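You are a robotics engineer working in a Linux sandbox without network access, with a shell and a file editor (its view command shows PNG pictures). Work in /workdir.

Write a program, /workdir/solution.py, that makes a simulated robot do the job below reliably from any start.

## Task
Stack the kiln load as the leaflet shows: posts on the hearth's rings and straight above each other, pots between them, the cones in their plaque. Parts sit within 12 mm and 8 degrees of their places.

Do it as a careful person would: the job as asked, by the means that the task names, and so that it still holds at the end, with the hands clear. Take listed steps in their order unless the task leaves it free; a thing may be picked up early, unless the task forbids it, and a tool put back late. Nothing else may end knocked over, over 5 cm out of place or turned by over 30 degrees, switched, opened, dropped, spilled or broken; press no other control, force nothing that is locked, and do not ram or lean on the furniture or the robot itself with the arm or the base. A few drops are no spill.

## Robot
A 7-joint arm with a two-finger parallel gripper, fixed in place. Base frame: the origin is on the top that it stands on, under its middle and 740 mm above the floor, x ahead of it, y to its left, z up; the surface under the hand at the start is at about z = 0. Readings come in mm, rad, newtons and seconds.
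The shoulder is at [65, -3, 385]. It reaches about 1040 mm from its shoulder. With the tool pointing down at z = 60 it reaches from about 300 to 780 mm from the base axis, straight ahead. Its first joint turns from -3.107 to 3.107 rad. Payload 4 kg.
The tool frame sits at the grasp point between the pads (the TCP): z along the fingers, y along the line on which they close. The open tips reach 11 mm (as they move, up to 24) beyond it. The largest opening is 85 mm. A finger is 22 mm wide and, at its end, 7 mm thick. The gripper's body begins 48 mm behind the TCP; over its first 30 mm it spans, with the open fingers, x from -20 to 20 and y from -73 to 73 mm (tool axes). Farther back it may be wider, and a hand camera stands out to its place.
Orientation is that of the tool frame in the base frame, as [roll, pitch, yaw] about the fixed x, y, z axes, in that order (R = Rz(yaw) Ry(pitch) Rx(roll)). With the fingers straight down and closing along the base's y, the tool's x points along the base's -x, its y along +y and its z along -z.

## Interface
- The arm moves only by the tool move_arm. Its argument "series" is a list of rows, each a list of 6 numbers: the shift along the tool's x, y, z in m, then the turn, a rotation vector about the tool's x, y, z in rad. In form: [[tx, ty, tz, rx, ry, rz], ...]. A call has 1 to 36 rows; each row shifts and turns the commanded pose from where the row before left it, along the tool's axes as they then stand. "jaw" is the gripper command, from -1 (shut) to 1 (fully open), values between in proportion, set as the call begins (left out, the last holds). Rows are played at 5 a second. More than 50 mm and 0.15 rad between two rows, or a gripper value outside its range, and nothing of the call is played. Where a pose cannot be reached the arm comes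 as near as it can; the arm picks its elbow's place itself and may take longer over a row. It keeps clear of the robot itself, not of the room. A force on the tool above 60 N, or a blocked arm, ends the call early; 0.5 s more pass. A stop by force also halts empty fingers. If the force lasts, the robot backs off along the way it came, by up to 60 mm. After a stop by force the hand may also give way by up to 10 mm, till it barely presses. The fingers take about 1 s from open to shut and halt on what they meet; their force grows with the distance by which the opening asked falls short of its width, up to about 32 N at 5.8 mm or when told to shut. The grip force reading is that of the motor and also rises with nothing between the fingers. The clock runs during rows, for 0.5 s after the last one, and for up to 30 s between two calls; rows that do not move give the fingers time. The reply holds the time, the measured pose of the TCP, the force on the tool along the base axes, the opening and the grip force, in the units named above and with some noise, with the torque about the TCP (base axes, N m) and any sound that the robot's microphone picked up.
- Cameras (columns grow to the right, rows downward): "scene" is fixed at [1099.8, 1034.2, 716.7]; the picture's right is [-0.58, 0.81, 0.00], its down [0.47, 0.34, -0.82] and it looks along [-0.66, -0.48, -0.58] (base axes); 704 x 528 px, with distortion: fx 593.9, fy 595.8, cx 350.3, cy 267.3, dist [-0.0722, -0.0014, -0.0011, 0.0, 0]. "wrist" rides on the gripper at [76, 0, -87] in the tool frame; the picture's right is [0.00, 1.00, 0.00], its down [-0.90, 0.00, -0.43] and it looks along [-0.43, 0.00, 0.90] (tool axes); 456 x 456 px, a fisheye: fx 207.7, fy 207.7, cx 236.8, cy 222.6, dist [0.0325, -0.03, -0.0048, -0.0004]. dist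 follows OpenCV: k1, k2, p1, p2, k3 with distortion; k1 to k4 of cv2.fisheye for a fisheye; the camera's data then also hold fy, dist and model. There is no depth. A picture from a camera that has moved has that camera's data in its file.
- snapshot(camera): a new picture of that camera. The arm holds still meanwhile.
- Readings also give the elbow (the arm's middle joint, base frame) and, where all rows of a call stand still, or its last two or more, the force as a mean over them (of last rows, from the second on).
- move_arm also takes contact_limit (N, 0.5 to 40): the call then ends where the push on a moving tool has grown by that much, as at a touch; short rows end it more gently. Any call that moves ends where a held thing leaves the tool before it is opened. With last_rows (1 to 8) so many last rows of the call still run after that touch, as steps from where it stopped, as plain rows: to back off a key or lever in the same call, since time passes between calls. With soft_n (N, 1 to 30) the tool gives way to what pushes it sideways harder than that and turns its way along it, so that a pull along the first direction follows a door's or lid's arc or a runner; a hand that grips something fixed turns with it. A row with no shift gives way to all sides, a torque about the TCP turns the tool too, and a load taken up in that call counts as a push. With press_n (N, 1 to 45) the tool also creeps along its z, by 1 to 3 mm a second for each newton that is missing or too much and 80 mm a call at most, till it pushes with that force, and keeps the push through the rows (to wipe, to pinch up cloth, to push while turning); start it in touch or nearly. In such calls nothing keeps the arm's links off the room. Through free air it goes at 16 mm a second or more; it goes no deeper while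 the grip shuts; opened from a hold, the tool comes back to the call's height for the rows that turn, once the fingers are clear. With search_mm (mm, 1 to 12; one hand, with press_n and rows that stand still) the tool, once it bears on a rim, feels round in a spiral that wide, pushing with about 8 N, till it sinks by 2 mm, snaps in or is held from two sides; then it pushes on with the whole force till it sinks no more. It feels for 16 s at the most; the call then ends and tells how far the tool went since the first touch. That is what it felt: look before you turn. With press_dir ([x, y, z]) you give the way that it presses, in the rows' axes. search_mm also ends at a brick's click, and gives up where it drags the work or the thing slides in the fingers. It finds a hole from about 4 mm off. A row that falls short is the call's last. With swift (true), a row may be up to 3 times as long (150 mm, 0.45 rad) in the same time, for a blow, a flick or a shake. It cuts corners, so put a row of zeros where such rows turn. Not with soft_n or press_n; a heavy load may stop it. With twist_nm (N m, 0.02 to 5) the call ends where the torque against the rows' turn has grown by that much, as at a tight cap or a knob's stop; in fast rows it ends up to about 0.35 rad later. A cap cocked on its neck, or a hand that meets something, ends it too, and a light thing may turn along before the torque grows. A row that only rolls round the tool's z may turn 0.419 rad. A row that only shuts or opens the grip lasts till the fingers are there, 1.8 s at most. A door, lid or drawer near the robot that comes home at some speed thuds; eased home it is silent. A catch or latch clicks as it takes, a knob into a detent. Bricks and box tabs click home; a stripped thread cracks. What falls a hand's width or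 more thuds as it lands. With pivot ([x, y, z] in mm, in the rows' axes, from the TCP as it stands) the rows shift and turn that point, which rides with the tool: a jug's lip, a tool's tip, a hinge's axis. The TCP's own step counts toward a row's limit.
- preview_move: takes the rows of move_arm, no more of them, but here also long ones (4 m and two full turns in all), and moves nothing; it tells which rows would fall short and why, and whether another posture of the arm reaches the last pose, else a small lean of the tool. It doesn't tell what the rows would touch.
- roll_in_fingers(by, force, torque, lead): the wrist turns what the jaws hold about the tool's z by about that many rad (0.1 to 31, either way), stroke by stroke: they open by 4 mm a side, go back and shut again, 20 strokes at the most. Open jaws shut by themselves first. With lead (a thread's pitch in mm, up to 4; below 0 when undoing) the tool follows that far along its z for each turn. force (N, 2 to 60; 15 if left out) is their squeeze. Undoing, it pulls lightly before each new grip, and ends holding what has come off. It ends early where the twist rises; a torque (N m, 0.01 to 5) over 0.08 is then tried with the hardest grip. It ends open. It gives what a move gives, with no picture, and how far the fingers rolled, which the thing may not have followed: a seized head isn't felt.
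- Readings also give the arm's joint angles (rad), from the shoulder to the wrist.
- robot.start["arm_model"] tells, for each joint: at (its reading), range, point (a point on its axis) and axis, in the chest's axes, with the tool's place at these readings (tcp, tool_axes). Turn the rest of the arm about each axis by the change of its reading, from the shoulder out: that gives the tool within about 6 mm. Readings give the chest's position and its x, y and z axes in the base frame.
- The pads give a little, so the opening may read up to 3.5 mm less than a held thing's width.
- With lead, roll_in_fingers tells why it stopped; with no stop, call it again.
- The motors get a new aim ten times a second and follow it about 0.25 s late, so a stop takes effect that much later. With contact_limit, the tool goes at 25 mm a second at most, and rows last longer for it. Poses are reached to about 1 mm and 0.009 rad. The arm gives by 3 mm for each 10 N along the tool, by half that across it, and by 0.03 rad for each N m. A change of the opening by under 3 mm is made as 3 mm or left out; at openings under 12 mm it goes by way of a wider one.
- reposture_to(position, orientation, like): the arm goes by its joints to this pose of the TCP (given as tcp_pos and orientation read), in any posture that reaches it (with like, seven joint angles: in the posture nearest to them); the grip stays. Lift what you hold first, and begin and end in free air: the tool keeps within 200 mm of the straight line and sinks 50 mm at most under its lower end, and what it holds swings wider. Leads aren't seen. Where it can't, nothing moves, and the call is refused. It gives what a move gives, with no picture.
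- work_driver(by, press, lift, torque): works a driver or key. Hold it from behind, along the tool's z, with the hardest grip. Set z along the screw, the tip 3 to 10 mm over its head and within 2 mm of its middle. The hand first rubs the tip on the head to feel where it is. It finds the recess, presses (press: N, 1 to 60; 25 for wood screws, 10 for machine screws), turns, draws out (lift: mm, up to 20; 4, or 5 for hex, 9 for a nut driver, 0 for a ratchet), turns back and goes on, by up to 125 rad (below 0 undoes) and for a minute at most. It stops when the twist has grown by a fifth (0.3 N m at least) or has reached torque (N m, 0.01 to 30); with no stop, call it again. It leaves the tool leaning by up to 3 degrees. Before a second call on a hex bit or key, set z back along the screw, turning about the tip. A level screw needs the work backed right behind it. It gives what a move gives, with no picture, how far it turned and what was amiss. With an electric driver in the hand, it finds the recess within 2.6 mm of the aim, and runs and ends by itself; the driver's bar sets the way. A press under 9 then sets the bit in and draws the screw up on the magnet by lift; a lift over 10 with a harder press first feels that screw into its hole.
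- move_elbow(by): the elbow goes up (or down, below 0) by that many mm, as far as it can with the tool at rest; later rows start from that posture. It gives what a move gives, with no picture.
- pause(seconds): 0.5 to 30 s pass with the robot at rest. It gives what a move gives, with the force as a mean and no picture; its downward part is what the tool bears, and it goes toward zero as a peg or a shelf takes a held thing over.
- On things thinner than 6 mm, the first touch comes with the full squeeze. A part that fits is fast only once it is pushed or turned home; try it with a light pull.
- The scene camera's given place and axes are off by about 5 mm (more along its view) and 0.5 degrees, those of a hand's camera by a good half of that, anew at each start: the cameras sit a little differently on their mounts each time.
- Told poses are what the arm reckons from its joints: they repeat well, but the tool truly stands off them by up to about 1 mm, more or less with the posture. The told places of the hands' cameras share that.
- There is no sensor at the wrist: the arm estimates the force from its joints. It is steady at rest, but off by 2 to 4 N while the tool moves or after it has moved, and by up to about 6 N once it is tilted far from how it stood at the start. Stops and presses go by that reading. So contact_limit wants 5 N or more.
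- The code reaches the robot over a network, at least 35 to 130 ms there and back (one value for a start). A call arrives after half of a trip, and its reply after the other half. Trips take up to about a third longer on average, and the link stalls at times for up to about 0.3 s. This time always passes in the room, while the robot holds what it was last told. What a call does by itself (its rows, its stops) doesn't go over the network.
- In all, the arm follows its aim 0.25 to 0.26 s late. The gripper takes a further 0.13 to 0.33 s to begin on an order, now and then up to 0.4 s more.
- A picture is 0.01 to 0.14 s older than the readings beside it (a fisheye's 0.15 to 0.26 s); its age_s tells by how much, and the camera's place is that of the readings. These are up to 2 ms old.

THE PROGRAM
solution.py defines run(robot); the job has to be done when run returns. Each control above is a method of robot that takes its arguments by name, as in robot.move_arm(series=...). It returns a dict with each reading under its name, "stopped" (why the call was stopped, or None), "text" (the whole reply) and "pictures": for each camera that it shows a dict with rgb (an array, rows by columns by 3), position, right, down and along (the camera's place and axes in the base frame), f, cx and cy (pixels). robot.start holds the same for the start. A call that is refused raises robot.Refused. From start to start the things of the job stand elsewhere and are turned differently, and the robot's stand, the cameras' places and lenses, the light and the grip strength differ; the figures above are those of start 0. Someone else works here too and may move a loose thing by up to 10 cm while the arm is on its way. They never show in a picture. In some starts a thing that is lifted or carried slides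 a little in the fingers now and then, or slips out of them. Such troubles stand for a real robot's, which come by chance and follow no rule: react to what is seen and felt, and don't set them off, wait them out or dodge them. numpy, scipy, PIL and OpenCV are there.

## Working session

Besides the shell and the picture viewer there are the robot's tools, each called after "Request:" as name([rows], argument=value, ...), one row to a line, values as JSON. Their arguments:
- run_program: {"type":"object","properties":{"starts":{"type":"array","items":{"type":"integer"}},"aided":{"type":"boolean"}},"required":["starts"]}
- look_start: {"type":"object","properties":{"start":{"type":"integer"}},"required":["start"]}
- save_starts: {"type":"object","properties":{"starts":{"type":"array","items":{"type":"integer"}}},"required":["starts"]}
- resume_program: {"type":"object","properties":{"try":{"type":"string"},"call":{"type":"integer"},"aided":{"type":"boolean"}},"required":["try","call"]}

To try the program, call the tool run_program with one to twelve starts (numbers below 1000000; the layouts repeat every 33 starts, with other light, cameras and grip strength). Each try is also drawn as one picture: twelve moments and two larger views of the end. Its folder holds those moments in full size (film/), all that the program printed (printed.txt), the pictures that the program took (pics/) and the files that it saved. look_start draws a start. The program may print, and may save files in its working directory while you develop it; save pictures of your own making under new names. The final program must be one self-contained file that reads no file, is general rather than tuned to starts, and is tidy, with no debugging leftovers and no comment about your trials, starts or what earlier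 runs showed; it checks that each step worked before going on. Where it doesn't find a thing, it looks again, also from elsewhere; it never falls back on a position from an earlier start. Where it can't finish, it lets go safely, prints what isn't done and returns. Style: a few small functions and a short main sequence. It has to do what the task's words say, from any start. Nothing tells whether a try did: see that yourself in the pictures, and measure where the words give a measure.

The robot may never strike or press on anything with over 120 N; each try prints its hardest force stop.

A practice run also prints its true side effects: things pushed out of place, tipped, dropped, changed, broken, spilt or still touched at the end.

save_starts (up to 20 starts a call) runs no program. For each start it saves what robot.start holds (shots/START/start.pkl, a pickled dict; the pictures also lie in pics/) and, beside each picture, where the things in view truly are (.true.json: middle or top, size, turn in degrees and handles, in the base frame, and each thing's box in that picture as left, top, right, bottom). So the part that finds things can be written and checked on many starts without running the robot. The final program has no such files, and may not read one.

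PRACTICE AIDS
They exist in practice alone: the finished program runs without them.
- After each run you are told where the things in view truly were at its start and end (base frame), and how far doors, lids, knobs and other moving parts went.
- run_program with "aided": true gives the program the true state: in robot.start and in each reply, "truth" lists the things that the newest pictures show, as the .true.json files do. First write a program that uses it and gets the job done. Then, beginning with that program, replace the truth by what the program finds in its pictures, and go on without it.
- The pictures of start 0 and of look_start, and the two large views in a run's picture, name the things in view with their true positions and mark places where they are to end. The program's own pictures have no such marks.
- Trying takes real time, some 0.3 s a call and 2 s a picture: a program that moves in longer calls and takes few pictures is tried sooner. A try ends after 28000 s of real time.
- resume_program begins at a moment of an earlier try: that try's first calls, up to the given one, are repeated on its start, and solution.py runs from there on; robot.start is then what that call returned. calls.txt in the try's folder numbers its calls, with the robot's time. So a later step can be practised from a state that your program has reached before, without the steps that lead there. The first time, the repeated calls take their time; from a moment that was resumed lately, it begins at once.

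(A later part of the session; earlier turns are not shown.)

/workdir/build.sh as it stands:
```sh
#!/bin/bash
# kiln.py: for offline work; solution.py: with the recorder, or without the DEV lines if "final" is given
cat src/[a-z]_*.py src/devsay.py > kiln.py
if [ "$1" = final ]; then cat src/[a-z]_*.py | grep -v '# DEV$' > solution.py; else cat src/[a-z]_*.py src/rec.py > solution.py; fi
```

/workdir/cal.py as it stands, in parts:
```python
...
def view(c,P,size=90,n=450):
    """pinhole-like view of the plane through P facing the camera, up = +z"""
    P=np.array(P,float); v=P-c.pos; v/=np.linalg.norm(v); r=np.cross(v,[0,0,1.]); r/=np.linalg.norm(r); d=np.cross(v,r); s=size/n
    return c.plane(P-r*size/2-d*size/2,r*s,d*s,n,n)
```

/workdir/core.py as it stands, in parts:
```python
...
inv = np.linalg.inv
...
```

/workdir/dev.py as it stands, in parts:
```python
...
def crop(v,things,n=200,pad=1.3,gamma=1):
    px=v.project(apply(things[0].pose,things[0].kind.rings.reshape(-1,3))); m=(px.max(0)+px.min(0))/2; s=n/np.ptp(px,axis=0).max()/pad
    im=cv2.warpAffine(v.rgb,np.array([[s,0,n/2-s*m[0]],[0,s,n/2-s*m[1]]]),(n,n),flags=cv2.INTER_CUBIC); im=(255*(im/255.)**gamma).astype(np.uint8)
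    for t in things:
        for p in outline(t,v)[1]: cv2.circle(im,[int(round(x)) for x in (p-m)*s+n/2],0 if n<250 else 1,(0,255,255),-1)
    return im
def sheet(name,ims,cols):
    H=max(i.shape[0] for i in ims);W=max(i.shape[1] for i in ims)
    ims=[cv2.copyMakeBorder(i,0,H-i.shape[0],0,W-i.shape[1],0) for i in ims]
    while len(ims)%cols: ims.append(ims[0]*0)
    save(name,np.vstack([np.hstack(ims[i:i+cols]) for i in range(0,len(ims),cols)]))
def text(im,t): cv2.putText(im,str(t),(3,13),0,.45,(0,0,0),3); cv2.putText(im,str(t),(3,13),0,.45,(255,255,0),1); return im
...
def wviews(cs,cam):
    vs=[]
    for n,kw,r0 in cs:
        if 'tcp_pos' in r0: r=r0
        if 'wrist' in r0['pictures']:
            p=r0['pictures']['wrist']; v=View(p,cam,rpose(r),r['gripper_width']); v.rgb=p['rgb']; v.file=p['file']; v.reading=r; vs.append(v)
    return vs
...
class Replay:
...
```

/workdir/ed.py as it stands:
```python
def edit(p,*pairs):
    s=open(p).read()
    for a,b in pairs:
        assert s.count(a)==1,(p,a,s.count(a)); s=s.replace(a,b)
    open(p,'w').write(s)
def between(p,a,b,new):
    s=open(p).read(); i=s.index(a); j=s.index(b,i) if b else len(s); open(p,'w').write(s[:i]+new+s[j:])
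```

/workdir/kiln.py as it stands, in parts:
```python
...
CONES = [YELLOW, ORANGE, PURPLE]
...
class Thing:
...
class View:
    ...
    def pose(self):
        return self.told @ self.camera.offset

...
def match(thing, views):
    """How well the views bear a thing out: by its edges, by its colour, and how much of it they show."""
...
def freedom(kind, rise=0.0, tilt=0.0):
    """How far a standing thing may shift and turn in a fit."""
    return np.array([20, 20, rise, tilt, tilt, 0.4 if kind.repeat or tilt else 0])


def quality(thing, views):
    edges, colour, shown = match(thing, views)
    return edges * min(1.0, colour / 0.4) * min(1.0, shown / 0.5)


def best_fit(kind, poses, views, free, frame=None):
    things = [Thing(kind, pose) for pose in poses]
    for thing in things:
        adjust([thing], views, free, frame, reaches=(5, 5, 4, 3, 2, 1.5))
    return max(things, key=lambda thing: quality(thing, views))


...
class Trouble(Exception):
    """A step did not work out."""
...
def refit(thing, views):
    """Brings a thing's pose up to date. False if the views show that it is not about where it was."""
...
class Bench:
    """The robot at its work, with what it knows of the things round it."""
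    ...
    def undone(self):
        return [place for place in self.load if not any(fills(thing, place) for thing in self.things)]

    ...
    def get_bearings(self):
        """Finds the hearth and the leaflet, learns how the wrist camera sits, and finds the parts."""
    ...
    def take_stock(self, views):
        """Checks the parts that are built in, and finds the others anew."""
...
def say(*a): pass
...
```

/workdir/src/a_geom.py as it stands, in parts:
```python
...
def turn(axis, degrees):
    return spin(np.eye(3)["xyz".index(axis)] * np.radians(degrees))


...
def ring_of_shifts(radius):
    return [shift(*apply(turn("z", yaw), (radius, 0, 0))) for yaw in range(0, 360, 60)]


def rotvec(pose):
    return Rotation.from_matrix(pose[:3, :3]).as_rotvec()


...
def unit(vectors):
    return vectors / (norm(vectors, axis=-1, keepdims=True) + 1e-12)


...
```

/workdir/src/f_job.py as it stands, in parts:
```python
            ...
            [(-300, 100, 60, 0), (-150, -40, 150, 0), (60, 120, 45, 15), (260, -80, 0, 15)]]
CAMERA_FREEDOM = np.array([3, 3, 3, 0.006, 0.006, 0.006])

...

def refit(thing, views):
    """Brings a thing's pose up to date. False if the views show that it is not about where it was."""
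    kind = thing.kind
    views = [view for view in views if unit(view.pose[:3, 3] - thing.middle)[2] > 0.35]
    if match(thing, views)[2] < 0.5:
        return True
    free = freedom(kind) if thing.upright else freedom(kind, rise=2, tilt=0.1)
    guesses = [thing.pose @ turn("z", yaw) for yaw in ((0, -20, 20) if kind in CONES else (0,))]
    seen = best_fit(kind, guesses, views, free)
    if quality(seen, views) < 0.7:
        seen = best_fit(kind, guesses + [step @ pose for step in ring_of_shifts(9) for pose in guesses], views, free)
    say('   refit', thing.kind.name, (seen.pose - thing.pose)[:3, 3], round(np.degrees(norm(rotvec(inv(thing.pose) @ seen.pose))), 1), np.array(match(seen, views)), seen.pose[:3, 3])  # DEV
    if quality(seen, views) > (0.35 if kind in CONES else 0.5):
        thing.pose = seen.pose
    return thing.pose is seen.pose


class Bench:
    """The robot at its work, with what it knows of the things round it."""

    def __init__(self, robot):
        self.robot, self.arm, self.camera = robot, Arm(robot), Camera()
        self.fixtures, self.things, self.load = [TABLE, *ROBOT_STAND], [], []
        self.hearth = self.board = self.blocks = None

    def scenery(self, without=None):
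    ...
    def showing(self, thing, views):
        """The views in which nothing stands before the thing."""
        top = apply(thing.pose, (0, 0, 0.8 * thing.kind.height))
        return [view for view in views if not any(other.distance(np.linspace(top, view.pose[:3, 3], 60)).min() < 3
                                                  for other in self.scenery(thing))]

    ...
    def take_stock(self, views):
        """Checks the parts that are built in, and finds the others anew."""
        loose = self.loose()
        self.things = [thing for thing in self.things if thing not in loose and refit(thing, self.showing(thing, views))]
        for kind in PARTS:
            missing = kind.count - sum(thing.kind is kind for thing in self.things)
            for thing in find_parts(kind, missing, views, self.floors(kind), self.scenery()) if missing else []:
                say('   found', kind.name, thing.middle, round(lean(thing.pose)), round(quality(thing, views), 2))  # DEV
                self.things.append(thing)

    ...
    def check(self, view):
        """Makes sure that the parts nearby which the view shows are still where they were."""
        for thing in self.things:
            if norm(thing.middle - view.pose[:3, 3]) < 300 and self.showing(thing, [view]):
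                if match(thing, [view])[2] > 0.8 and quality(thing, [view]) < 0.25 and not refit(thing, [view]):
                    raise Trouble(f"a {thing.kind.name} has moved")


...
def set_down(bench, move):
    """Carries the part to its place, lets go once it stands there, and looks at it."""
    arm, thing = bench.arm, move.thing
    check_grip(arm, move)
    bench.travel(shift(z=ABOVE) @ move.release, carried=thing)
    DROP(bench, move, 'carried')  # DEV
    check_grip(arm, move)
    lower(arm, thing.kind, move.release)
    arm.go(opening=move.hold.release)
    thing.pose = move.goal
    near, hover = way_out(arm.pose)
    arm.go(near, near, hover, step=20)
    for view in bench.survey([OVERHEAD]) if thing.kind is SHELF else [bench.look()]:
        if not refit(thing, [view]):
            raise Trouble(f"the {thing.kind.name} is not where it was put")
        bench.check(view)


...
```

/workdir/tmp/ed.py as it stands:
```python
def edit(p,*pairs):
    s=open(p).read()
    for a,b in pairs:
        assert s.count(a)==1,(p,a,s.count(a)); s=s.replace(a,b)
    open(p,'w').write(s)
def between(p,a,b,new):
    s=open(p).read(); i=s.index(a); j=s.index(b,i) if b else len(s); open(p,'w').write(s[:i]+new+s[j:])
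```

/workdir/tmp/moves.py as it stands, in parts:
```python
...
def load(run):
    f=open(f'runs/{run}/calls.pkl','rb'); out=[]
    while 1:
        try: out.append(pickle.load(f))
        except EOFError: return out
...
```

```bash
cd /workdir && cat > tmp/final.py <<'E'
import sys
from dev import *
import kiln
for run in sys.argv[1:]:
    r=Replay(run); b=Bench(r); t0=time.time(); kiln.say=lambda *a:0
    vs=wviews(r.cs,b.camera)
    b.survey=lambda l: vs[1:5]
    b.take_stock=lambda v: 0; b.account_for_all=lambda v:0
    b.get_bearings(); del b.take_stock
    b.things=[Thing(p.kind,p.pose) for p in b.load]
    last=[v for v in vs[-4:] if v.reading['gripper_width']>80]
    out=[]; kiln.say=lambda *a: out.append(f"{a[1][:6]} {a[2][:2].round(1)} {a[3]} {a[4].round(2)}") if a[0]=='   refit' else print(*a)
    t0=time.time(); b.take_stock(last); print(run,len(last),len(b.things),[p.kind.name for p in b.undone()],f'{time.time()-t0:.0f}s'); print('  ','; '.join(out))
    # empty sockets
    held=[i for i,v in enumerate(vs) if v.reading['tcp_pos'][2]>215 and 40<v.reading['gripper_width']<50]
    out.clear()
    for c in b.load[-3:]: refit(Thing(c.kind,c.pose),[vs[held[-1]]])
    print('   empty',vs[held[-1]].file,'; '.join(out))
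E
export OMP_NUM_THREADS=1; (python tmp/final.py 015_start3 015_start6 015_start7 015_start10 > tmp/o1 2>&1 &  python tmp/final.py 015_start2 015_start5 015_start9 015_start11 015_start15 > tmp/o2 2>&1; wait); cat tmp/o1 tmp/o2
```

```text
015_start3 2 20 ['orange cone'] 1s
   shelf [ 3.1 -1.5] 0.0 [0.58 0.41 0.97]; vase [0. 1.] 0.0 [0.78 0.67 2.  ]; vase [0.1 1.1] 0.0 [0.89 0.86 2.  ]; yellow [-1.4 -0.7] 13.1 [0.59 0.72 2.  ]; orange [-1.6  5.8] 1.9 [0.52 0.73 2.  ]; purple [-2.   0.6] 0.4 [0.71 0.9  2.  ]
   empty 407_wrist.png yellow [-9.3 -5.8] 30.1 [0.14 0.27 1.  ]; orange [-1.6 -8.7] 5.9 [0.25 0.24 1.  ]; purple [ 8.3 -8.9] 3.0 [0.38 0.29 1.  ]
      tilted? purple cone [126.98 550.26  42.  ] 0.79 [117.3  549.7   16.91] 97 0.29
   found purple cone [126.98 550.26  42.  ] 0 0.79
015_start6 4 20 ['purple cone'] 9s
   shelf [-0.7  1.6] 0.0 [0.64 0.51 2.34]; vase [1.2 2.6] 0.0 [0.64 0.45 3.26]; vase [0.4 3.2] 0.0 [0.71 0.46 3.48]; yellow [-1.3  0.7] 0.1 [0.4  0.51 2.65]; orange [-1.1  0.2] 2.6 [0.41 0.43 2.98]; purple [-2.8  8.9] 29.7 [0.14 0.31 1.97]
   empty 391_wrist.png purple [  7. -11.] 1.1 [0.38 0.23 0.76]
015_start7 2 20 ['orange cone'] 1s
   shelf [-0.2  2.1] 0.0 [0.55 0.45 1.  ]; vase [0.  2.1] 0.0 [0.6  0.54 2.  ]; vase [0.6 2.3] 0.0 [0.6  0.72 2.  ]; yellow [-0.5  2.5] 16.0 [0.61 0.71 1.73]; orange [2.1 6.9] 26.7 [0.56 0.7  2.  ]; purple [-0.6  1.2] 5.0 [0.72 0.74 2.  ]
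   empty 409_wrist.png yellow [-6.5  9.2] 43.5 [0.13 0.3  0.82]
015_start10 2 20 [] 1s
   shelf [ 1.9 -2.1] 0.0 [0.57 0.42 0.99]; vase [-0.6  1.7] 0.0 [0.74 0.45 2.  ]; vase [-0.7  1.6] 0.0 [0.82 0.62 2.  ]; yellow [-0.4 -1.1] 4.9 [0.59 0.71 1.78]; orange [-1.2 -1.6] 6.9 [0.59 0.73 2.  ]; purple [-0.1  0.3] 2.3 [0.75 0.83 2.  ]
   empty 410_wrist.png yellow [-10.4  -7.6] 15.6 [0.14 0.34 1.  ]; orange [ 5.1 11.1] 54.1 [0.29 0.34 1.  ]; purple [10.5 12.1] 59.3 [0.3  0.34 1.  ]
015_start2 2 20 ['shelf', 'orange cone'] 1s
   shelf [6.7 2.3] 0.0 [0.57 0.38 1.  ]; vase [-2.8  1.5] 0.0 [0.73 0.78 2.  ]; vase [1.7 1.4] 0.0 [0.88 0.91 2.  ]; yellow [-1.6  0.8] 8.7 [0.63 0.77 1.81]; orange [-1.   6.8] 5.8 [0.52 0.72 2.  ]; purple [-2.   1.2] 3.6 [0.72 0.99 2.  ]
   empty 381_wrist.png yellow [-6.8 -9.2] 0.6 [0.18 0.23 1.  ]; orange [-2.8 -9.5] 1.3 [0.28 0.16 1.  ]; purple [ 8.4 -9.5] 1.5 [0.36 0.28 1.  ]
015_start5 2 20 [] 1s
   shelf [0.4 1.6] 0.0 [0.59 0.45 1.  ]; vase [-1.9  1.9] 0.0 [0.73 0.71 2.  ]; vase [1.1 1.2] 0.0 [0.82 0.89 2.  ]; yellow [-0.3  0. ] 5.0 [0.63 0.74 1.76]; orange [-0.6  0.5] 12.4 [0.52 0.77 2.  ]; purple [0.2 0.8] 1.9 [0.76 0.95 2.  ]
   empty 385_wrist.png yellow [-10.5   9.9] 55.5 [0.39 0.39 0.88]; orange [3.7 6.5] 20.9 [0.35 0.4  0.79]; purple [4.5 7.4] 34.4 [0.13 0.24 0.95]
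015_start9 2 20 [] 1s
   shelf [1. 3.] 0.0 [0.61 0.46 0.99]; vase [-0.8  2. ] 0.0 [0.74 0.57 2.  ]; vase [1.4 1.9] 0.0 [0.8 0.8 2. ]; yellow [ 1.8 -0.9] 1.8 [0.63 0.7  1.85]; orange [ 1.5 -0.7] 8.1 [0.54 0.76 2.  ]; purple [2.6 0.6] 4.7 [0.76 0.84 2.  ]
   empty 376_wrist.png yellow [-8.5  8. ] 42.5 [0.28 0.13 1.  ]; orange [-4.1 -9.5] 22.3 [0.3  0.17 1.  ]; purple [4.5 6.4] 26.7 [0.09 0.14 1.  ]
015_start11 2 20 [] 1s
   shelf [-3.5  0.6] 0.0 [0.62 0.43 1.  ]; vase [-1.8  4.4] 0.0 [0.73 0.72 2.  ]; vase [-0.9  4.2] 0.0 [0.78 0.88 2.  ]; yellow [0.4 2.4] 10.2 [0.63 0.78 1.88]; orange [-1.3  1.6] 6.3 [0.52 0.77 2.  ]; purple [1.4 2.6] 1.7 [0.69 0.9  2.  ]
   empty 382_wrist.png yellow [-1.6 -8.4] 7.2 [0.06 0.32 0.91]; orange [ 4.8 -9.4] 1.6 [0.31 0.34 0.92]; purple [ 7.  -9.2] 1.4 [0.39 0.37 0.91]
015_start15 2 20 [] 1s
   shelf [1.1 0.3] 0.0 [0.62 0.46 1.  ]; vase [1.  1.6] 0.0 [0.73 0.65 2.  ]; vase [ 0.9 -0.1] 0.0 [0.68 0.84 2.  ]; yellow [ 1.9 -2.6] 1.3 [0.59 0.66 1.73]; orange [ 2.1 -1.9] 11.2 [0.52 0.72 2.  ]; purple [ 2.3 -1.3] 3.1 [0.75 0.93 2.  ]
   empty 383_wrist.png orange [8.6 2. ] 41.6 [0.44 0.4  0.68]; purple [7.3 0.5] 22.5 [0.07 0.21 0.94]
```

```bash
cd /workdir && cat > tmp/c1.py <<'E'
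import sys
from dev import *
import kiln
ims=[]
for run in sys.argv[1:]:
    r=Replay(run); b=Bench(r); kiln.say=lambda *a:0
    vs=wviews(r.cs,b.camera)
    b.survey=lambda l: vs[1:5]
    b.take_stock=lambda v: 0; b.account_for_all=lambda v:0
    b.get_bearings(); del b.take_stock
    T=[Thing(p.kind,p.pose) for p in b.load[-4:]]
    for v in vs[-3:]:
        ims+= [text(crop(v,T[:1],330,1.5),v.file), crop(v,T,330,1.5)][::1] if v is not vs[-3] else [crop(v,T[:1],330,1.5)]
sheet('a',ims,5)
E
OMP_NUM_THREADS=1 python tmp/c1.py 015_start3 015_start7 015_start2
```

```text
(no output)
```

View /workdir/tmp/a.png

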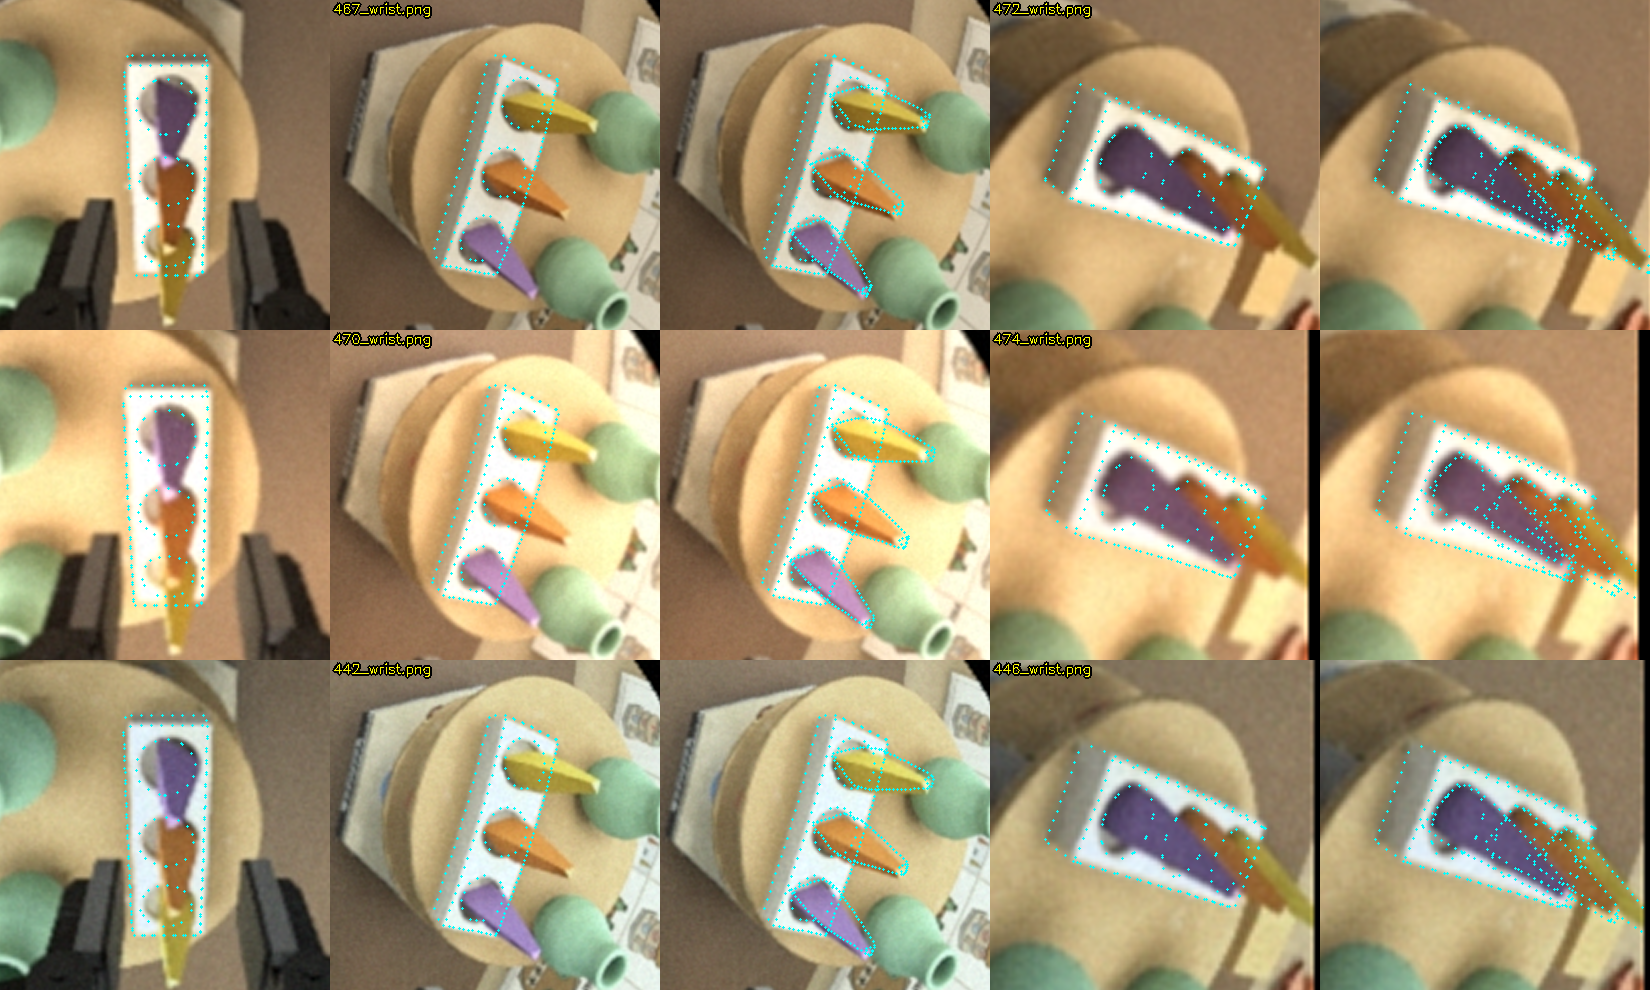

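```bash
cd /workdir && python - <<'E'
from ed import *
J='src/f_job.py'
between(J,'def refit(','class Bench','''def refit(thing, views, trust=0.0):
    """Brings a thing's pose up to date if the fit is better than trust. False if the views show it not to be about there."""
    kind, views = thing.kind, [view for view in views if unit(view.pose[:3, 3] - thing.middle)[2] > 0.35]
    if match(thing, views)[2] < 0.5:
        return True
    free = freedom(kind) if thing.upright else freedom(kind, rise=2, tilt=0.1)
    guesses = [thing.pose @ turn("z", yaw) for yaw in ((0, -20, 20) if kind in CONES else (0,))]
    seen = best_fit(kind, guesses, views, free)
    if quality(seen, views) < 0.7:
        beside = best_fit(kind, [step @ pose for step in ring_of_shifts(9) for pose in guesses], views, free)
        seen = beside if quality(beside, views) > max(quality(seen, views) + 0.15, 0.6) else seen
    say('   refit', thing.kind.name, (seen.pose - thing.pose)[:3, 3], round(np.degrees(norm(rotvec(inv(thing.pose) @ seen.pose))), 1), np.array(match(seen, views)), seen.pose[:3, 3])  # DEV
    least = 0.3 if kind in CONES else 0.45
    if quality(seen, views) > max(least, trust):
        thing.pose = seen.pose
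    return quality(seen, views) > least


''')
edit(J,('''        self.things = [thing for thing in self.things if thing not in loose and refit(thing, self.showing(thing, views))]''',
'''        self.things = [thing for thing in self.things
                       if thing not in loose and refit(thing, self.showing(thing, views), CLEAR_FIT)]'''),
('and not refit(thing, [view]):\n                    raise Trouble(f"a {','and not refit(thing, [view], CLEAR_FIT):\n                    raise Trouble(f"a {'),
('''        if not refit(thing, [view]):
            raise Trouble(f"the {thing.kind.name} is not where it was put")''','''        if not refit(thing, [view], CLEAR_FIT * (thing.kind in CONES)):
            raise Trouble(f"the {thing.kind.name} is not where it was put")'''),
('CAMERA_FREEDOM =','CLEAR_FIT = 0.7                 # a fit that is good enough to show that a part has shifted\nCAMERA_FREEDOM ='),
('    if quality(seen, views) < 0.7:','    if quality(seen, views) < CLEAR_FIT:'))
E
./build.sh; export OMP_NUM_THREADS=1; (python tmp/final.py 015_start3 015_start6 015_start7 015_start10 > tmp/o1 2>&1 &  python tmp/final.py 015_start2 015_start5 015_start9 015_start11 015_start15 > tmp/o2 2>&1; wait); cat tmp/o1 tmp/o2 | sed 's/shelf.*; yellow/ yellow/'
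```

```text
015_start3 2 20 [] 1s
    yellow [-1.4 -0.7] 13.1 [0.59 0.72 2.  ]; orange [-3.   0.2] 11.5 [0.5  0.78 2.  ]; purple [-2.   0.6] 0.4 [0.71 0.9  2.  ]
   empty 407_wrist.png yellow [-5.3  1. ] 5.4 [0.04 0.27 1.  ]; orange [-6.7  0.7] 15.4 [0.17 0.23 1.  ]; purple [-0.1  1.9] 6.0 [0.2 0.2 1. ]
      tilted? purple cone [126.98 550.26  42.  ] 0.79 [117.3  549.7   16.91] 97 0.29
   found purple cone [126.98 550.26  42.  ] 0 0.79
015_start6 4 20 ['purple cone'] 5s
    yellow [-1.3  0.7] 0.1 [0.4  0.51 2.65]; orange [-1.1  0.2] 2.6 [0.41 0.43 2.98]; purple [ 0.8 -1.2] 33.1 [0.1  0.25 1.69]
   empty 391_wrist.png purple [-0.4  0.6] 33.4 [-0.18  0.11  0.65]
015_start7 2 20 [] 1s
    yellow [-0.5  2.5] 16.0 [0.61 0.71 1.73]; orange [-1.2  1.1] 14.0 [0.47 0.76 2.  ]; purple [-0.6  1.2] 5.0 [0.72 0.74 2.  ]
   empty 409_wrist.png yellow [-2.5 -0.9] 14.6 [-0.12  0.3   0.81]
015_start10 2 20 [] 1s
    yellow [-0.4 -1.1] 4.9 [0.59 0.71 1.78]; orange [-1.2 -1.6] 6.9 [0.59 0.73 2.  ]; purple [-0.1  0.3] 2.3 [0.75 0.83 2.  ]
   empty 410_wrist.png yellow [ 2.1 -1.2] 20.0 [-0.05  0.3   1.  ]; orange [ 6.3 -1.9] 4.3 [0.08 0.34 1.  ]; purple [-4.3  0.1] 25.3 [0.18 0.29 1.  ]
015_start2 2 20 [] 1s
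    yellow [-1.6  0.8] 8.7 [0.63 0.77 1.81]; orange [-2.4  0.9] 11.7 [0.5  0.77 2.  ]; purple [-2.   1.2] 3.6 [0.72 0.99 2.  ]
   empty 381_wrist.png yellow [-1.  -0.3] 25.4 [-0.04  0.25  1.  ]; orange [ 0.1 -0.5] 25.8 [0.15 0.16 1.  ]; purple [0.4 2. ] 13.2 [0.18 0.23 1.  ]
015_start5 2 20 [] 1s
    yellow [-0.3  0. ] 5.0 [0.63 0.74 1.76]; orange [-0.6  0.5] 12.4 [0.52 0.77 2.  ]; purple [0.2 0.8] 1.9 [0.76 0.95 2.  ]
   empty 385_wrist.png yellow [ 1.7 -0.1] 0.2 [0.23 0.4  0.75]; orange [0.6 1.6] 35.7 [0.17 0.4  0.84]; purple [ 3.4 -0.3] 24.3 [0.05 0.22 0.98]
015_start9 2 20 [] 1s
    yellow [ 1.8 -0.9] 1.8 [0.63 0.7  1.85]; orange [ 1.5 -0.7] 8.1 [0.54 0.76 2.  ]; purple [2.6 0.6] 4.7 [0.76 0.84 2.  ]
   empty 376_wrist.png yellow [ 1.8 -0.8] 10.4 [0.16 0.14 1.  ]; orange [ 8.5 -1.6] 9.4 [0.18 0.16 1.  ]; purple [ 4.5 -0.9] 23.0 [0.06 0.13 1.  ]
015_start11 2 20 [] 1s
    yellow [0.4 2.4] 10.2 [0.63 0.78 1.88]; orange [-1.3  1.6] 6.3 [0.52 0.77 2.  ]; purple [1.4 2.6] 1.7 [0.69 0.9  2.  ]
   empty 382_wrist.png yellow [-1.6  0.4] 24.6 [-0.03  0.29  0.91]; orange [ 1.3 -0.9] 18.0 [0.1  0.35 0.73]; purple [-2.1  1.4] 4.8 [0.3  0.3  0.65]
015_start15 2 20 [] 1s
    yellow [ 1.9 -2.6] 1.3 [0.59 0.66 1.73]; orange [ 2.1 -1.9] 11.2 [0.52 0.72 2.  ]; purple [ 2.3 -1.3] 3.1 [0.75 0.93 2.  ]
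   empty 383_wrist.png orange [-6.2  0.9] 1.9 [0.18 0.38 0.7 ]; purple [ 2.9 -5.1] 13.6 [0.04 0.22 0.96]
```

Request:
run_program(starts=[12,2,4,8,6,14], aided=true)

```text
start 12: the program ran to its end; ended at 766 s after 436 calls; force stops 0; side effects: none; picture: runs/016_start12/film.png
truly, at the start (base frame, mm): tall kiln post middle [598.0, 325.0, 42.0], turned -180.0 degrees; sake cup middle [665.0, 306.0, 35.0], turned 127.0 degrees; tall kiln post middle [598.0, 400.0, 42.0], turned -180.0 degrees; sake cup middle [656.0, 389.0, 35.0], turned 67.0 degrees; tall kiln post middle [606.0, 483.0, 42.0], turned 143.0 degrees; sake cup middle [663.0, 489.0, 35.0], turned -180.0 degrees; round kiln shelf middle [800.0, 380.0, 56.0], turned -180.0 degrees; short kiln post middle [302.0, 325.0, 32.0], turned 180.0 degrees; sauce dish middle [237.0, 325.0, 26.0], turned -180.0 degrees; short kiln post middle [302.0, 400.0, 32.0], turned 180.0 degrees; sauce dish middle [184.0, 604.0, 26.0], turned -160.0 degrees; short kiln post middle [287.0, 490.0, 32.0], turned -130.0 degrees; sauce dish middle [389.0, 585.0, 26.0], turned -36.0 degrees; round kiln shelf middle [100.0, 380.0, 56.0], turned -180.0 degrees; bud vase middle [627.0, 569.0, 43.0], turned -66.0 degrees; bud vase middle [835.0, 602.0, 43.0], turned 2.0 degrees
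truly, at the end (base frame, mm): tall kiln post middle [508.0, 435.0, 78.0], turned -165.0 degrees; sake cup middle [404.0, 375.0, 71.0], turned 8.0 degrees; tall kiln post middle [392.0, 435.0, 78.0], turned 158.0 degrees; round kiln shelf middle [448.0, 399.0, 112.0], turned 105.0 degrees; short kiln post middle [392.0, 436.0, 136.0], turned 150.0 degrees; sauce dish middle [403.0, 376.0, 130.0], turned 170.0 degrees; round kiln shelf middle [449.0, 401.0, 160.0], turned 23.0 degrees; bud vase middle [494.0, 374.0, 195.0], turned -82.0 degrees; bud vase middle [404.0, 378.0, 195.0], turned 80.0 degrees; cone plaque middle [450.0, 446.0, 172.0], turned -180.0 degrees; yellow witness cone middle [485.0, 450.0, 204.0], turned 180.0 degrees; orange witness cone middle [450.0, 450.0, 204.0], turned 180.0 degrees; purple witness cone middle [415.0, 450.0, 204.0], turned -180.0 degrees; kiln hearth middle [450.0, 400.0, 30.0], turned 180.0 degrees; kiln ware board middle [450.0, 450.0, 26.0], turned 180.0 degrees; kiln leaflet middle [436.0, 147.0, 133.0], turned 177.0 degrees
Looking again: the held thing left the tool; the commanded pose is now the measured one.
The kiln load is stacked.

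start 2: the program ran to its end; ended at 715 s after 407 calls; force stops 0; side effects: none; picture: runs/016_start2/film.png
truly, at the start (base frame, mm): tall kiln post middle [598.0, 325.0, 42.0], turned -180.0 degrees; sake cup middle [663.0, 325.0, 35.0], turned 180.0 degrees; tall kiln post middle [593.0, 420.0, 42.0], turned -91.0 degrees; sake cup middle [663.0, 407.0, 35.0], turned -180.0 degrees; tall kiln post middle [598.0, 475.0, 42.0], turned -180.0 degrees; sake cup middle [663.0, 489.0, 35.0], turned -180.0 degrees; round kiln shelf middle [800.0, 380.0, 56.0], turned -180.0 degrees; short kiln post middle [302.0, 325.0, 32.0], turned 180.0 degrees; sauce dish middle [183.0, 274.0, 21.0], turned -105.0 degrees; short kiln post middle [302.0, 400.0, 32.0], turned 180.0 degrees; sauce dish middle [417.0, 589.0, 26.0], turned -157.0 degrees; short kiln post middle [302.0, 475.0, 32.0], turned -180.0 degrees; sauce dish middle [132.0, 628.0, 20.0], turned 109.0 degrees; round kiln shelf middle [100.0, 380.0, 56.0], turned -180.0 degrees; bud vase middle [514.0, 570.0, 43.0], turned -67.0 degrees; bud vase middle [665.0, 572.0, 43.0], turned -116.0 degrees
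truly, at the end (base frame, mm): tall kiln post middle [508.0, 434.0, 78.0], turned -91.0 degrees; sake cup middle [405.0, 375.0, 71.0], turned 120.0 degrees; tall kiln post middle [393.0, 434.0, 78.0], turned -165.0 degrees; round kiln shelf middle [450.0, 401.0, 112.0], turned 105.0 degrees; short kiln post middle [393.0, 435.0, 136.0], turned 165.0 degrees; short kiln post middle [509.0, 435.0, 136.0], turned 165.0 degrees; sauce dish middle [403.0, 375.0, 130.0], turned 122.0 degrees; round kiln shelf middle [452.0, 401.0, 160.0], turned 23.0 degrees; bud vase middle [496.0, 374.0, 195.0], turned -82.0 degrees; bud vase middle [406.0, 373.0, 195.0], turned -86.0 degrees; cone plaque middle [450.0, 444.0, 172.0], turned -180.0 degrees; yellow witness cone middle [486.0, 448.0, 204.0], turned 180.0 degrees; orange witness cone middle [450.0, 448.0, 204.0], turned 180.0 degrees; purple witness cone middle [415.0, 448.0, 204.0], turned -180.0 degrees; kiln hearth middle [450.0, 400.0, 30.0], turned -180.0 degrees; kiln ware board middle [450.0, 450.0, 26.0], turned 180.0 degrees
The kiln load is stacked.

start 4: the program ran to its end; ended at 709 s after 406 calls; force stops 0; side effects: none; picture: runs/016_start4/film.png
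truly, at the start (base frame, mm): tall kiln post middle [591.0, 242.0, 42.0], turned 73.0 degrees; sake cup middle [663.0, 225.0, 35.0], turned -180.0 degrees; tall kiln post middle [608.0, 289.0, 42.0], turned 164.0 degrees; sake cup middle [663.0, 307.0, 35.0], turned -180.0 degrees; tall kiln post middle [604.0, 366.0, 42.0], turned -178.0 degrees; sake cup middle [663.0, 389.0, 35.0], turned -180.0 degrees; round kiln shelf middle [800.0, 280.0, 56.0], turned -180.0 degrees; short kiln post middle [302.0, 225.0, 32.0], turned 180.0 degrees; sauce dish middle [228.0, 194.0, 26.0], turned 81.0 degrees; short kiln post middle [302.0, 300.0, 32.0], turned 180.0 degrees; sauce dish middle [237.0, 307.0, 26.0], turned -180.0 degrees; short kiln post middle [302.0, 375.0, 32.0], turned -180.0 degrees; sauce dish middle [378.0, 487.0, 26.0], turned 94.0 degrees; round kiln shelf middle [100.0, 280.0, 56.0], turned -180.0 degrees; bud vase middle [635.0, 497.0, 43.0], turned 140.0 degrees; bud vase middle [806.0, 423.0, 43.0], turned -52.0 degrees
truly, at the end (base frame, mm): tall kiln post middle [508.0, 334.0, 78.0], turned 88.0 degrees; sake cup middle [405.0, 275.0, 71.0], turned -165.0 degrees; tall kiln post middle [393.0, 333.0, 78.0], turned 179.0 degrees; round kiln shelf middle [453.0, 300.0, 112.0], turned 153.0 degrees; short kiln post middle [394.0, 334.0, 136.0], turned 165.0 degrees; sauce dish middle [407.0, 280.0, 130.0], turned 119.0 degrees; round kiln shelf middle [450.0, 305.0, 160.0], turned 17.0 degrees; bud vase middle [496.0, 273.0, 195.0], turned 124.0 degrees; bud vase middle [406.0, 273.0, 195.0], turned 37.0 degrees; cone plaque middle [450.0, 344.0, 172.0], turned -180.0 degrees; yellow witness cone middle [485.0, 347.0, 204.0], turned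 180.0 degrees; orange witness cone middle [449.0, 347.0, 204.0], turned 179.0 degrees; purple witness cone middle [414.0, 348.0, 204.0], turned 180.0 degrees; kiln hearth middle [450.0, 300.0, 30.0], turned -180.0 degrees; kiln ware board middle [450.0, 350.0, 26.0], turned 180.0 degrees; kiln leaflet middle [495.0, 37.0, 133.0], turned -173.0 degrees
The kiln load is stacked.

start 8: the program ran to its end; ended at 698 s after 402 calls; force stops 0; side effects: none; picture: runs/016_start8/film.png
truly, at the start (base frame, mm): tall kiln post middle [598.0, 325.0, 42.0], turned -180.0 degrees; sake cup middle [663.0, 325.0, 35.0], turned 180.0 degrees; tall kiln post middle [598.0, 400.0, 42.0], turned -180.0 degrees; sake cup middle [663.0, 407.0, 35.0], turned -180.0 degrees; tall kiln post middle [598.0, 475.0, 42.0], turned -180.0 degrees; sake cup middle [663.0, 489.0, 35.0], turned -180.0 degrees; round kiln shelf middle [800.0, 380.0, 56.0], turned -180.0 degrees; short kiln post middle [302.0, 325.0, 32.0], turned 180.0 degrees; sauce dish middle [237.0, 325.0, 26.0], turned -180.0 degrees; short kiln post middle [302.0, 400.0, 32.0], turned 180.0 degrees; sauce dish middle [238.0, 469.0, 26.0], turned -68.0 degrees; short kiln post middle [302.0, 475.0, 32.0], turned -180.0 degrees; sauce dish middle [402.0, 581.0, 26.0], turned 22.0 degrees; round kiln shelf middle [100.0, 380.0, 56.0], turned -180.0 degrees; bud vase middle [685.0, 562.0, 43.0], turned -81.0 degrees; bud vase middle [563.0, 575.0, 43.0], turned -9.0 degrees
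truly, at the end (base frame, mm): sake cup middle [451.0, 452.0, 71.0], turned -165.0 degrees; sake cup middle [405.0, 373.0, 71.0], turned 120.0 degrees; tall kiln post middle [393.0, 434.0, 78.0], turned -165.0 degrees; round kiln shelf middle [450.0, 399.0, 112.0], turned 102.0 degrees; short kiln post middle [393.0, 433.0, 136.0], turned 150.0 degrees; sauce dish middle [406.0, 373.0, 130.0], turned 8.0 degrees; round kiln shelf middle [451.0, 399.0, 160.0], turned 24.0 degrees; bud vase middle [405.0, 374.0, 195.0], turned -36.0 degrees; bud vase middle [495.0, 373.0, 195.0], turned -24.0 degrees; cone plaque middle [451.0, 443.0, 172.0], turned 180.0 degrees; yellow witness cone middle [488.0, 444.0, 204.0], turned -180.0 degrees; orange witness cone middle [451.0, 444.0, 204.0], turned 180.0 degrees; purple witness cone middle [416.0, 445.0, 204.0], turned -180.0 degrees; kiln hearth middle [450.0, 400.0, 30.0], turned -180.0 degrees; kiln ware board middle [450.0, 450.0, 26.0], turned 180.0 degrees; kiln leaflet middle [450.0, 134.0, 133.0], turned 176.0 degrees
The kiln load is stacked.

start 6: the program ran to its end; ended at 738 s after 407 calls; force stops 0; side effects: none; picture: runs/016_start6/film.png
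truly, at the start (base frame, mm): tall kiln post middle [598.0, 325.0, 42.0], turned -180.0 degrees; sake cup middle [663.0, 325.0, 35.0], turned 180.0 degrees; tall kiln post middle [598.0, 400.0, 42.0], turned -180.0 degrees; sake cup middle [663.0, 407.0, 35.0], turned -180.0 degrees; tall kiln post middle [598.0, 475.0, 42.0], turned -180.0 degrees; sake cup middle [663.0, 489.0, 35.0], turned -180.0 degrees; round kiln shelf middle [800.0, 380.0, 56.0], turned -180.0 degrees; short kiln post middle [302.0, 325.0, 32.0], turned 180.0 degrees; sauce dish middle [237.0, 325.0, 26.0], turned -180.0 degrees; short kiln post middle [302.0, 400.0, 32.0], turned 180.0 degrees; sauce dish middle [237.0, 407.0, 26.0], turned -180.0 degrees; short kiln post middle [302.0, 475.0, 32.0], turned -180.0 degrees; sauce dish middle [474.0, 593.0, 26.0], turned 145.0 degrees; round kiln shelf middle [100.0, 380.0, 56.0], turned -180.0 degrees; bud vase middle [651.0, 567.0, 43.0], turned -166.0 degrees; bud vase middle [823.0, 599.0, 43.0], turned 9.0 degrees
truly, at the end (base frame, mm): sake cup middle [450.0, 454.0, 71.0], turned -165.0 degrees; tall kiln post middle [507.0, 435.0, 78.0], turned -165.0 degrees; sake cup middle [404.0, 375.0, 71.0], turned 120.0 degrees; tall kiln post middle [392.0, 435.0, 78.0], turned -178.0 degrees; round kiln shelf middle [449.0, 400.0, 112.0], turned -160.0 degrees; short kiln post middle [393.0, 435.0, 136.0], turned 150.0 degrees; short kiln post middle [508.0, 434.0, 136.0], turned 175.0 degrees; sauce dish middle [451.0, 453.0, 130.0], turned 165.0 degrees; sauce dish middle [404.0, 375.0, 130.0], turned 145.0 degrees; round kiln shelf middle [449.0, 401.0, 160.0], turned 23.0 degrees; bud vase middle [494.0, 374.0, 195.0], turned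 179.0 degrees; bud vase middle [404.0, 376.0, 195.0], turned 97.0 degrees; cone plaque middle [450.0, 445.0, 172.0], turned 180.0 degrees; yellow witness cone middle [485.0, 449.0, 204.0], turned 180.0 degrees; orange witness cone middle [449.0, 450.0, 204.0], turned 180.0 degrees; purple witness cone middle [415.0, 445.0, 204.0], turned 60.0 degrees
The kiln load is stacked.

start 14: the program ran to its end; ended at 746 s after 417 calls; force stops 0; side effects: none; picture: runs/016_start14/film.png
truly, at the start (base frame, mm): tall kiln post middle [539.0, 319.0, 42.0], turned 6.0 degrees; sake cup middle [609.0, 305.0, 35.0], turned 89.0 degrees; tall kiln post middle [548.0, 400.0, 42.0], turned -180.0 degrees; sake cup middle [613.0, 407.0, 35.0], turned 180.0 degrees; tall kiln post middle [548.0, 475.0, 42.0], turned -180.0 degrees; sake cup middle [613.0, 489.0, 35.0], turned -180.0 degrees; round kiln shelf middle [750.0, 380.0, 56.0], turned -180.0 degrees; short kiln post middle [252.0, 325.0, 32.0], turned 180.0 degrees; sauce dish middle [142.0, 273.0, 20.0], turned -81.0 degrees; short kiln post middle [252.0, 400.0, 32.0], turned 180.0 degrees; sauce dish middle [187.0, 407.0, 26.0], turned -180.0 degrees; short kiln post middle [242.0, 468.0, 32.0], turned 102.0 degrees; sauce dish middle [187.0, 489.0, 26.0], turned -180.0 degrees; round kiln shelf middle [50.0, 380.0, 56.0], turned -180.0 degrees; bud vase middle [634.0, 568.0, 43.0], turned -65.0 degrees; bud vase middle [748.0, 560.0, 43.0], turned 159.0 degrees
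truly, at the end (base frame, mm): sake cup middle [354.0, 374.0, 71.0], turned 104.0 degrees; tall kiln post middle [343.0, 434.0, 78.0], turned -165.0 degrees; round kiln shelf middle [402.0, 399.0, 112.0], turned 93.0 degrees; short kiln post middle [342.0, 434.0, 136.0], turned 150.0 degrees; sauce dish middle [354.0, 374.0, 130.0], turned 150.0 degrees; round kiln shelf middle [399.0, 400.0, 160.0], turned 18.0 degrees; bud vase middle [444.0, 374.0, 195.0], turned -49.0 degrees; bud vase middle [354.0, 374.0, 195.0], turned -126.0 degrees; cone plaque middle [400.0, 443.0, 172.0], turned 180.0 degrees; yellow witness cone middle [435.0, 446.0, 204.0], turned 180.0 degrees; orange witness cone middle [399.0, 446.0, 204.0], turned 180.0 degrees; purple witness cone middle [364.0, 446.0, 204.0], turned -180.0 degrees; kiln hearth middle [400.0, 400.0, 30.0], turned -180.0 degrees; kiln ware board middle [400.0, 450.0, 26.0], turned 180.0 degrees; kiln leaflet middle [448.0, 113.0, 133.0], turned -174.0 degrees
The kiln load is stacked.
```

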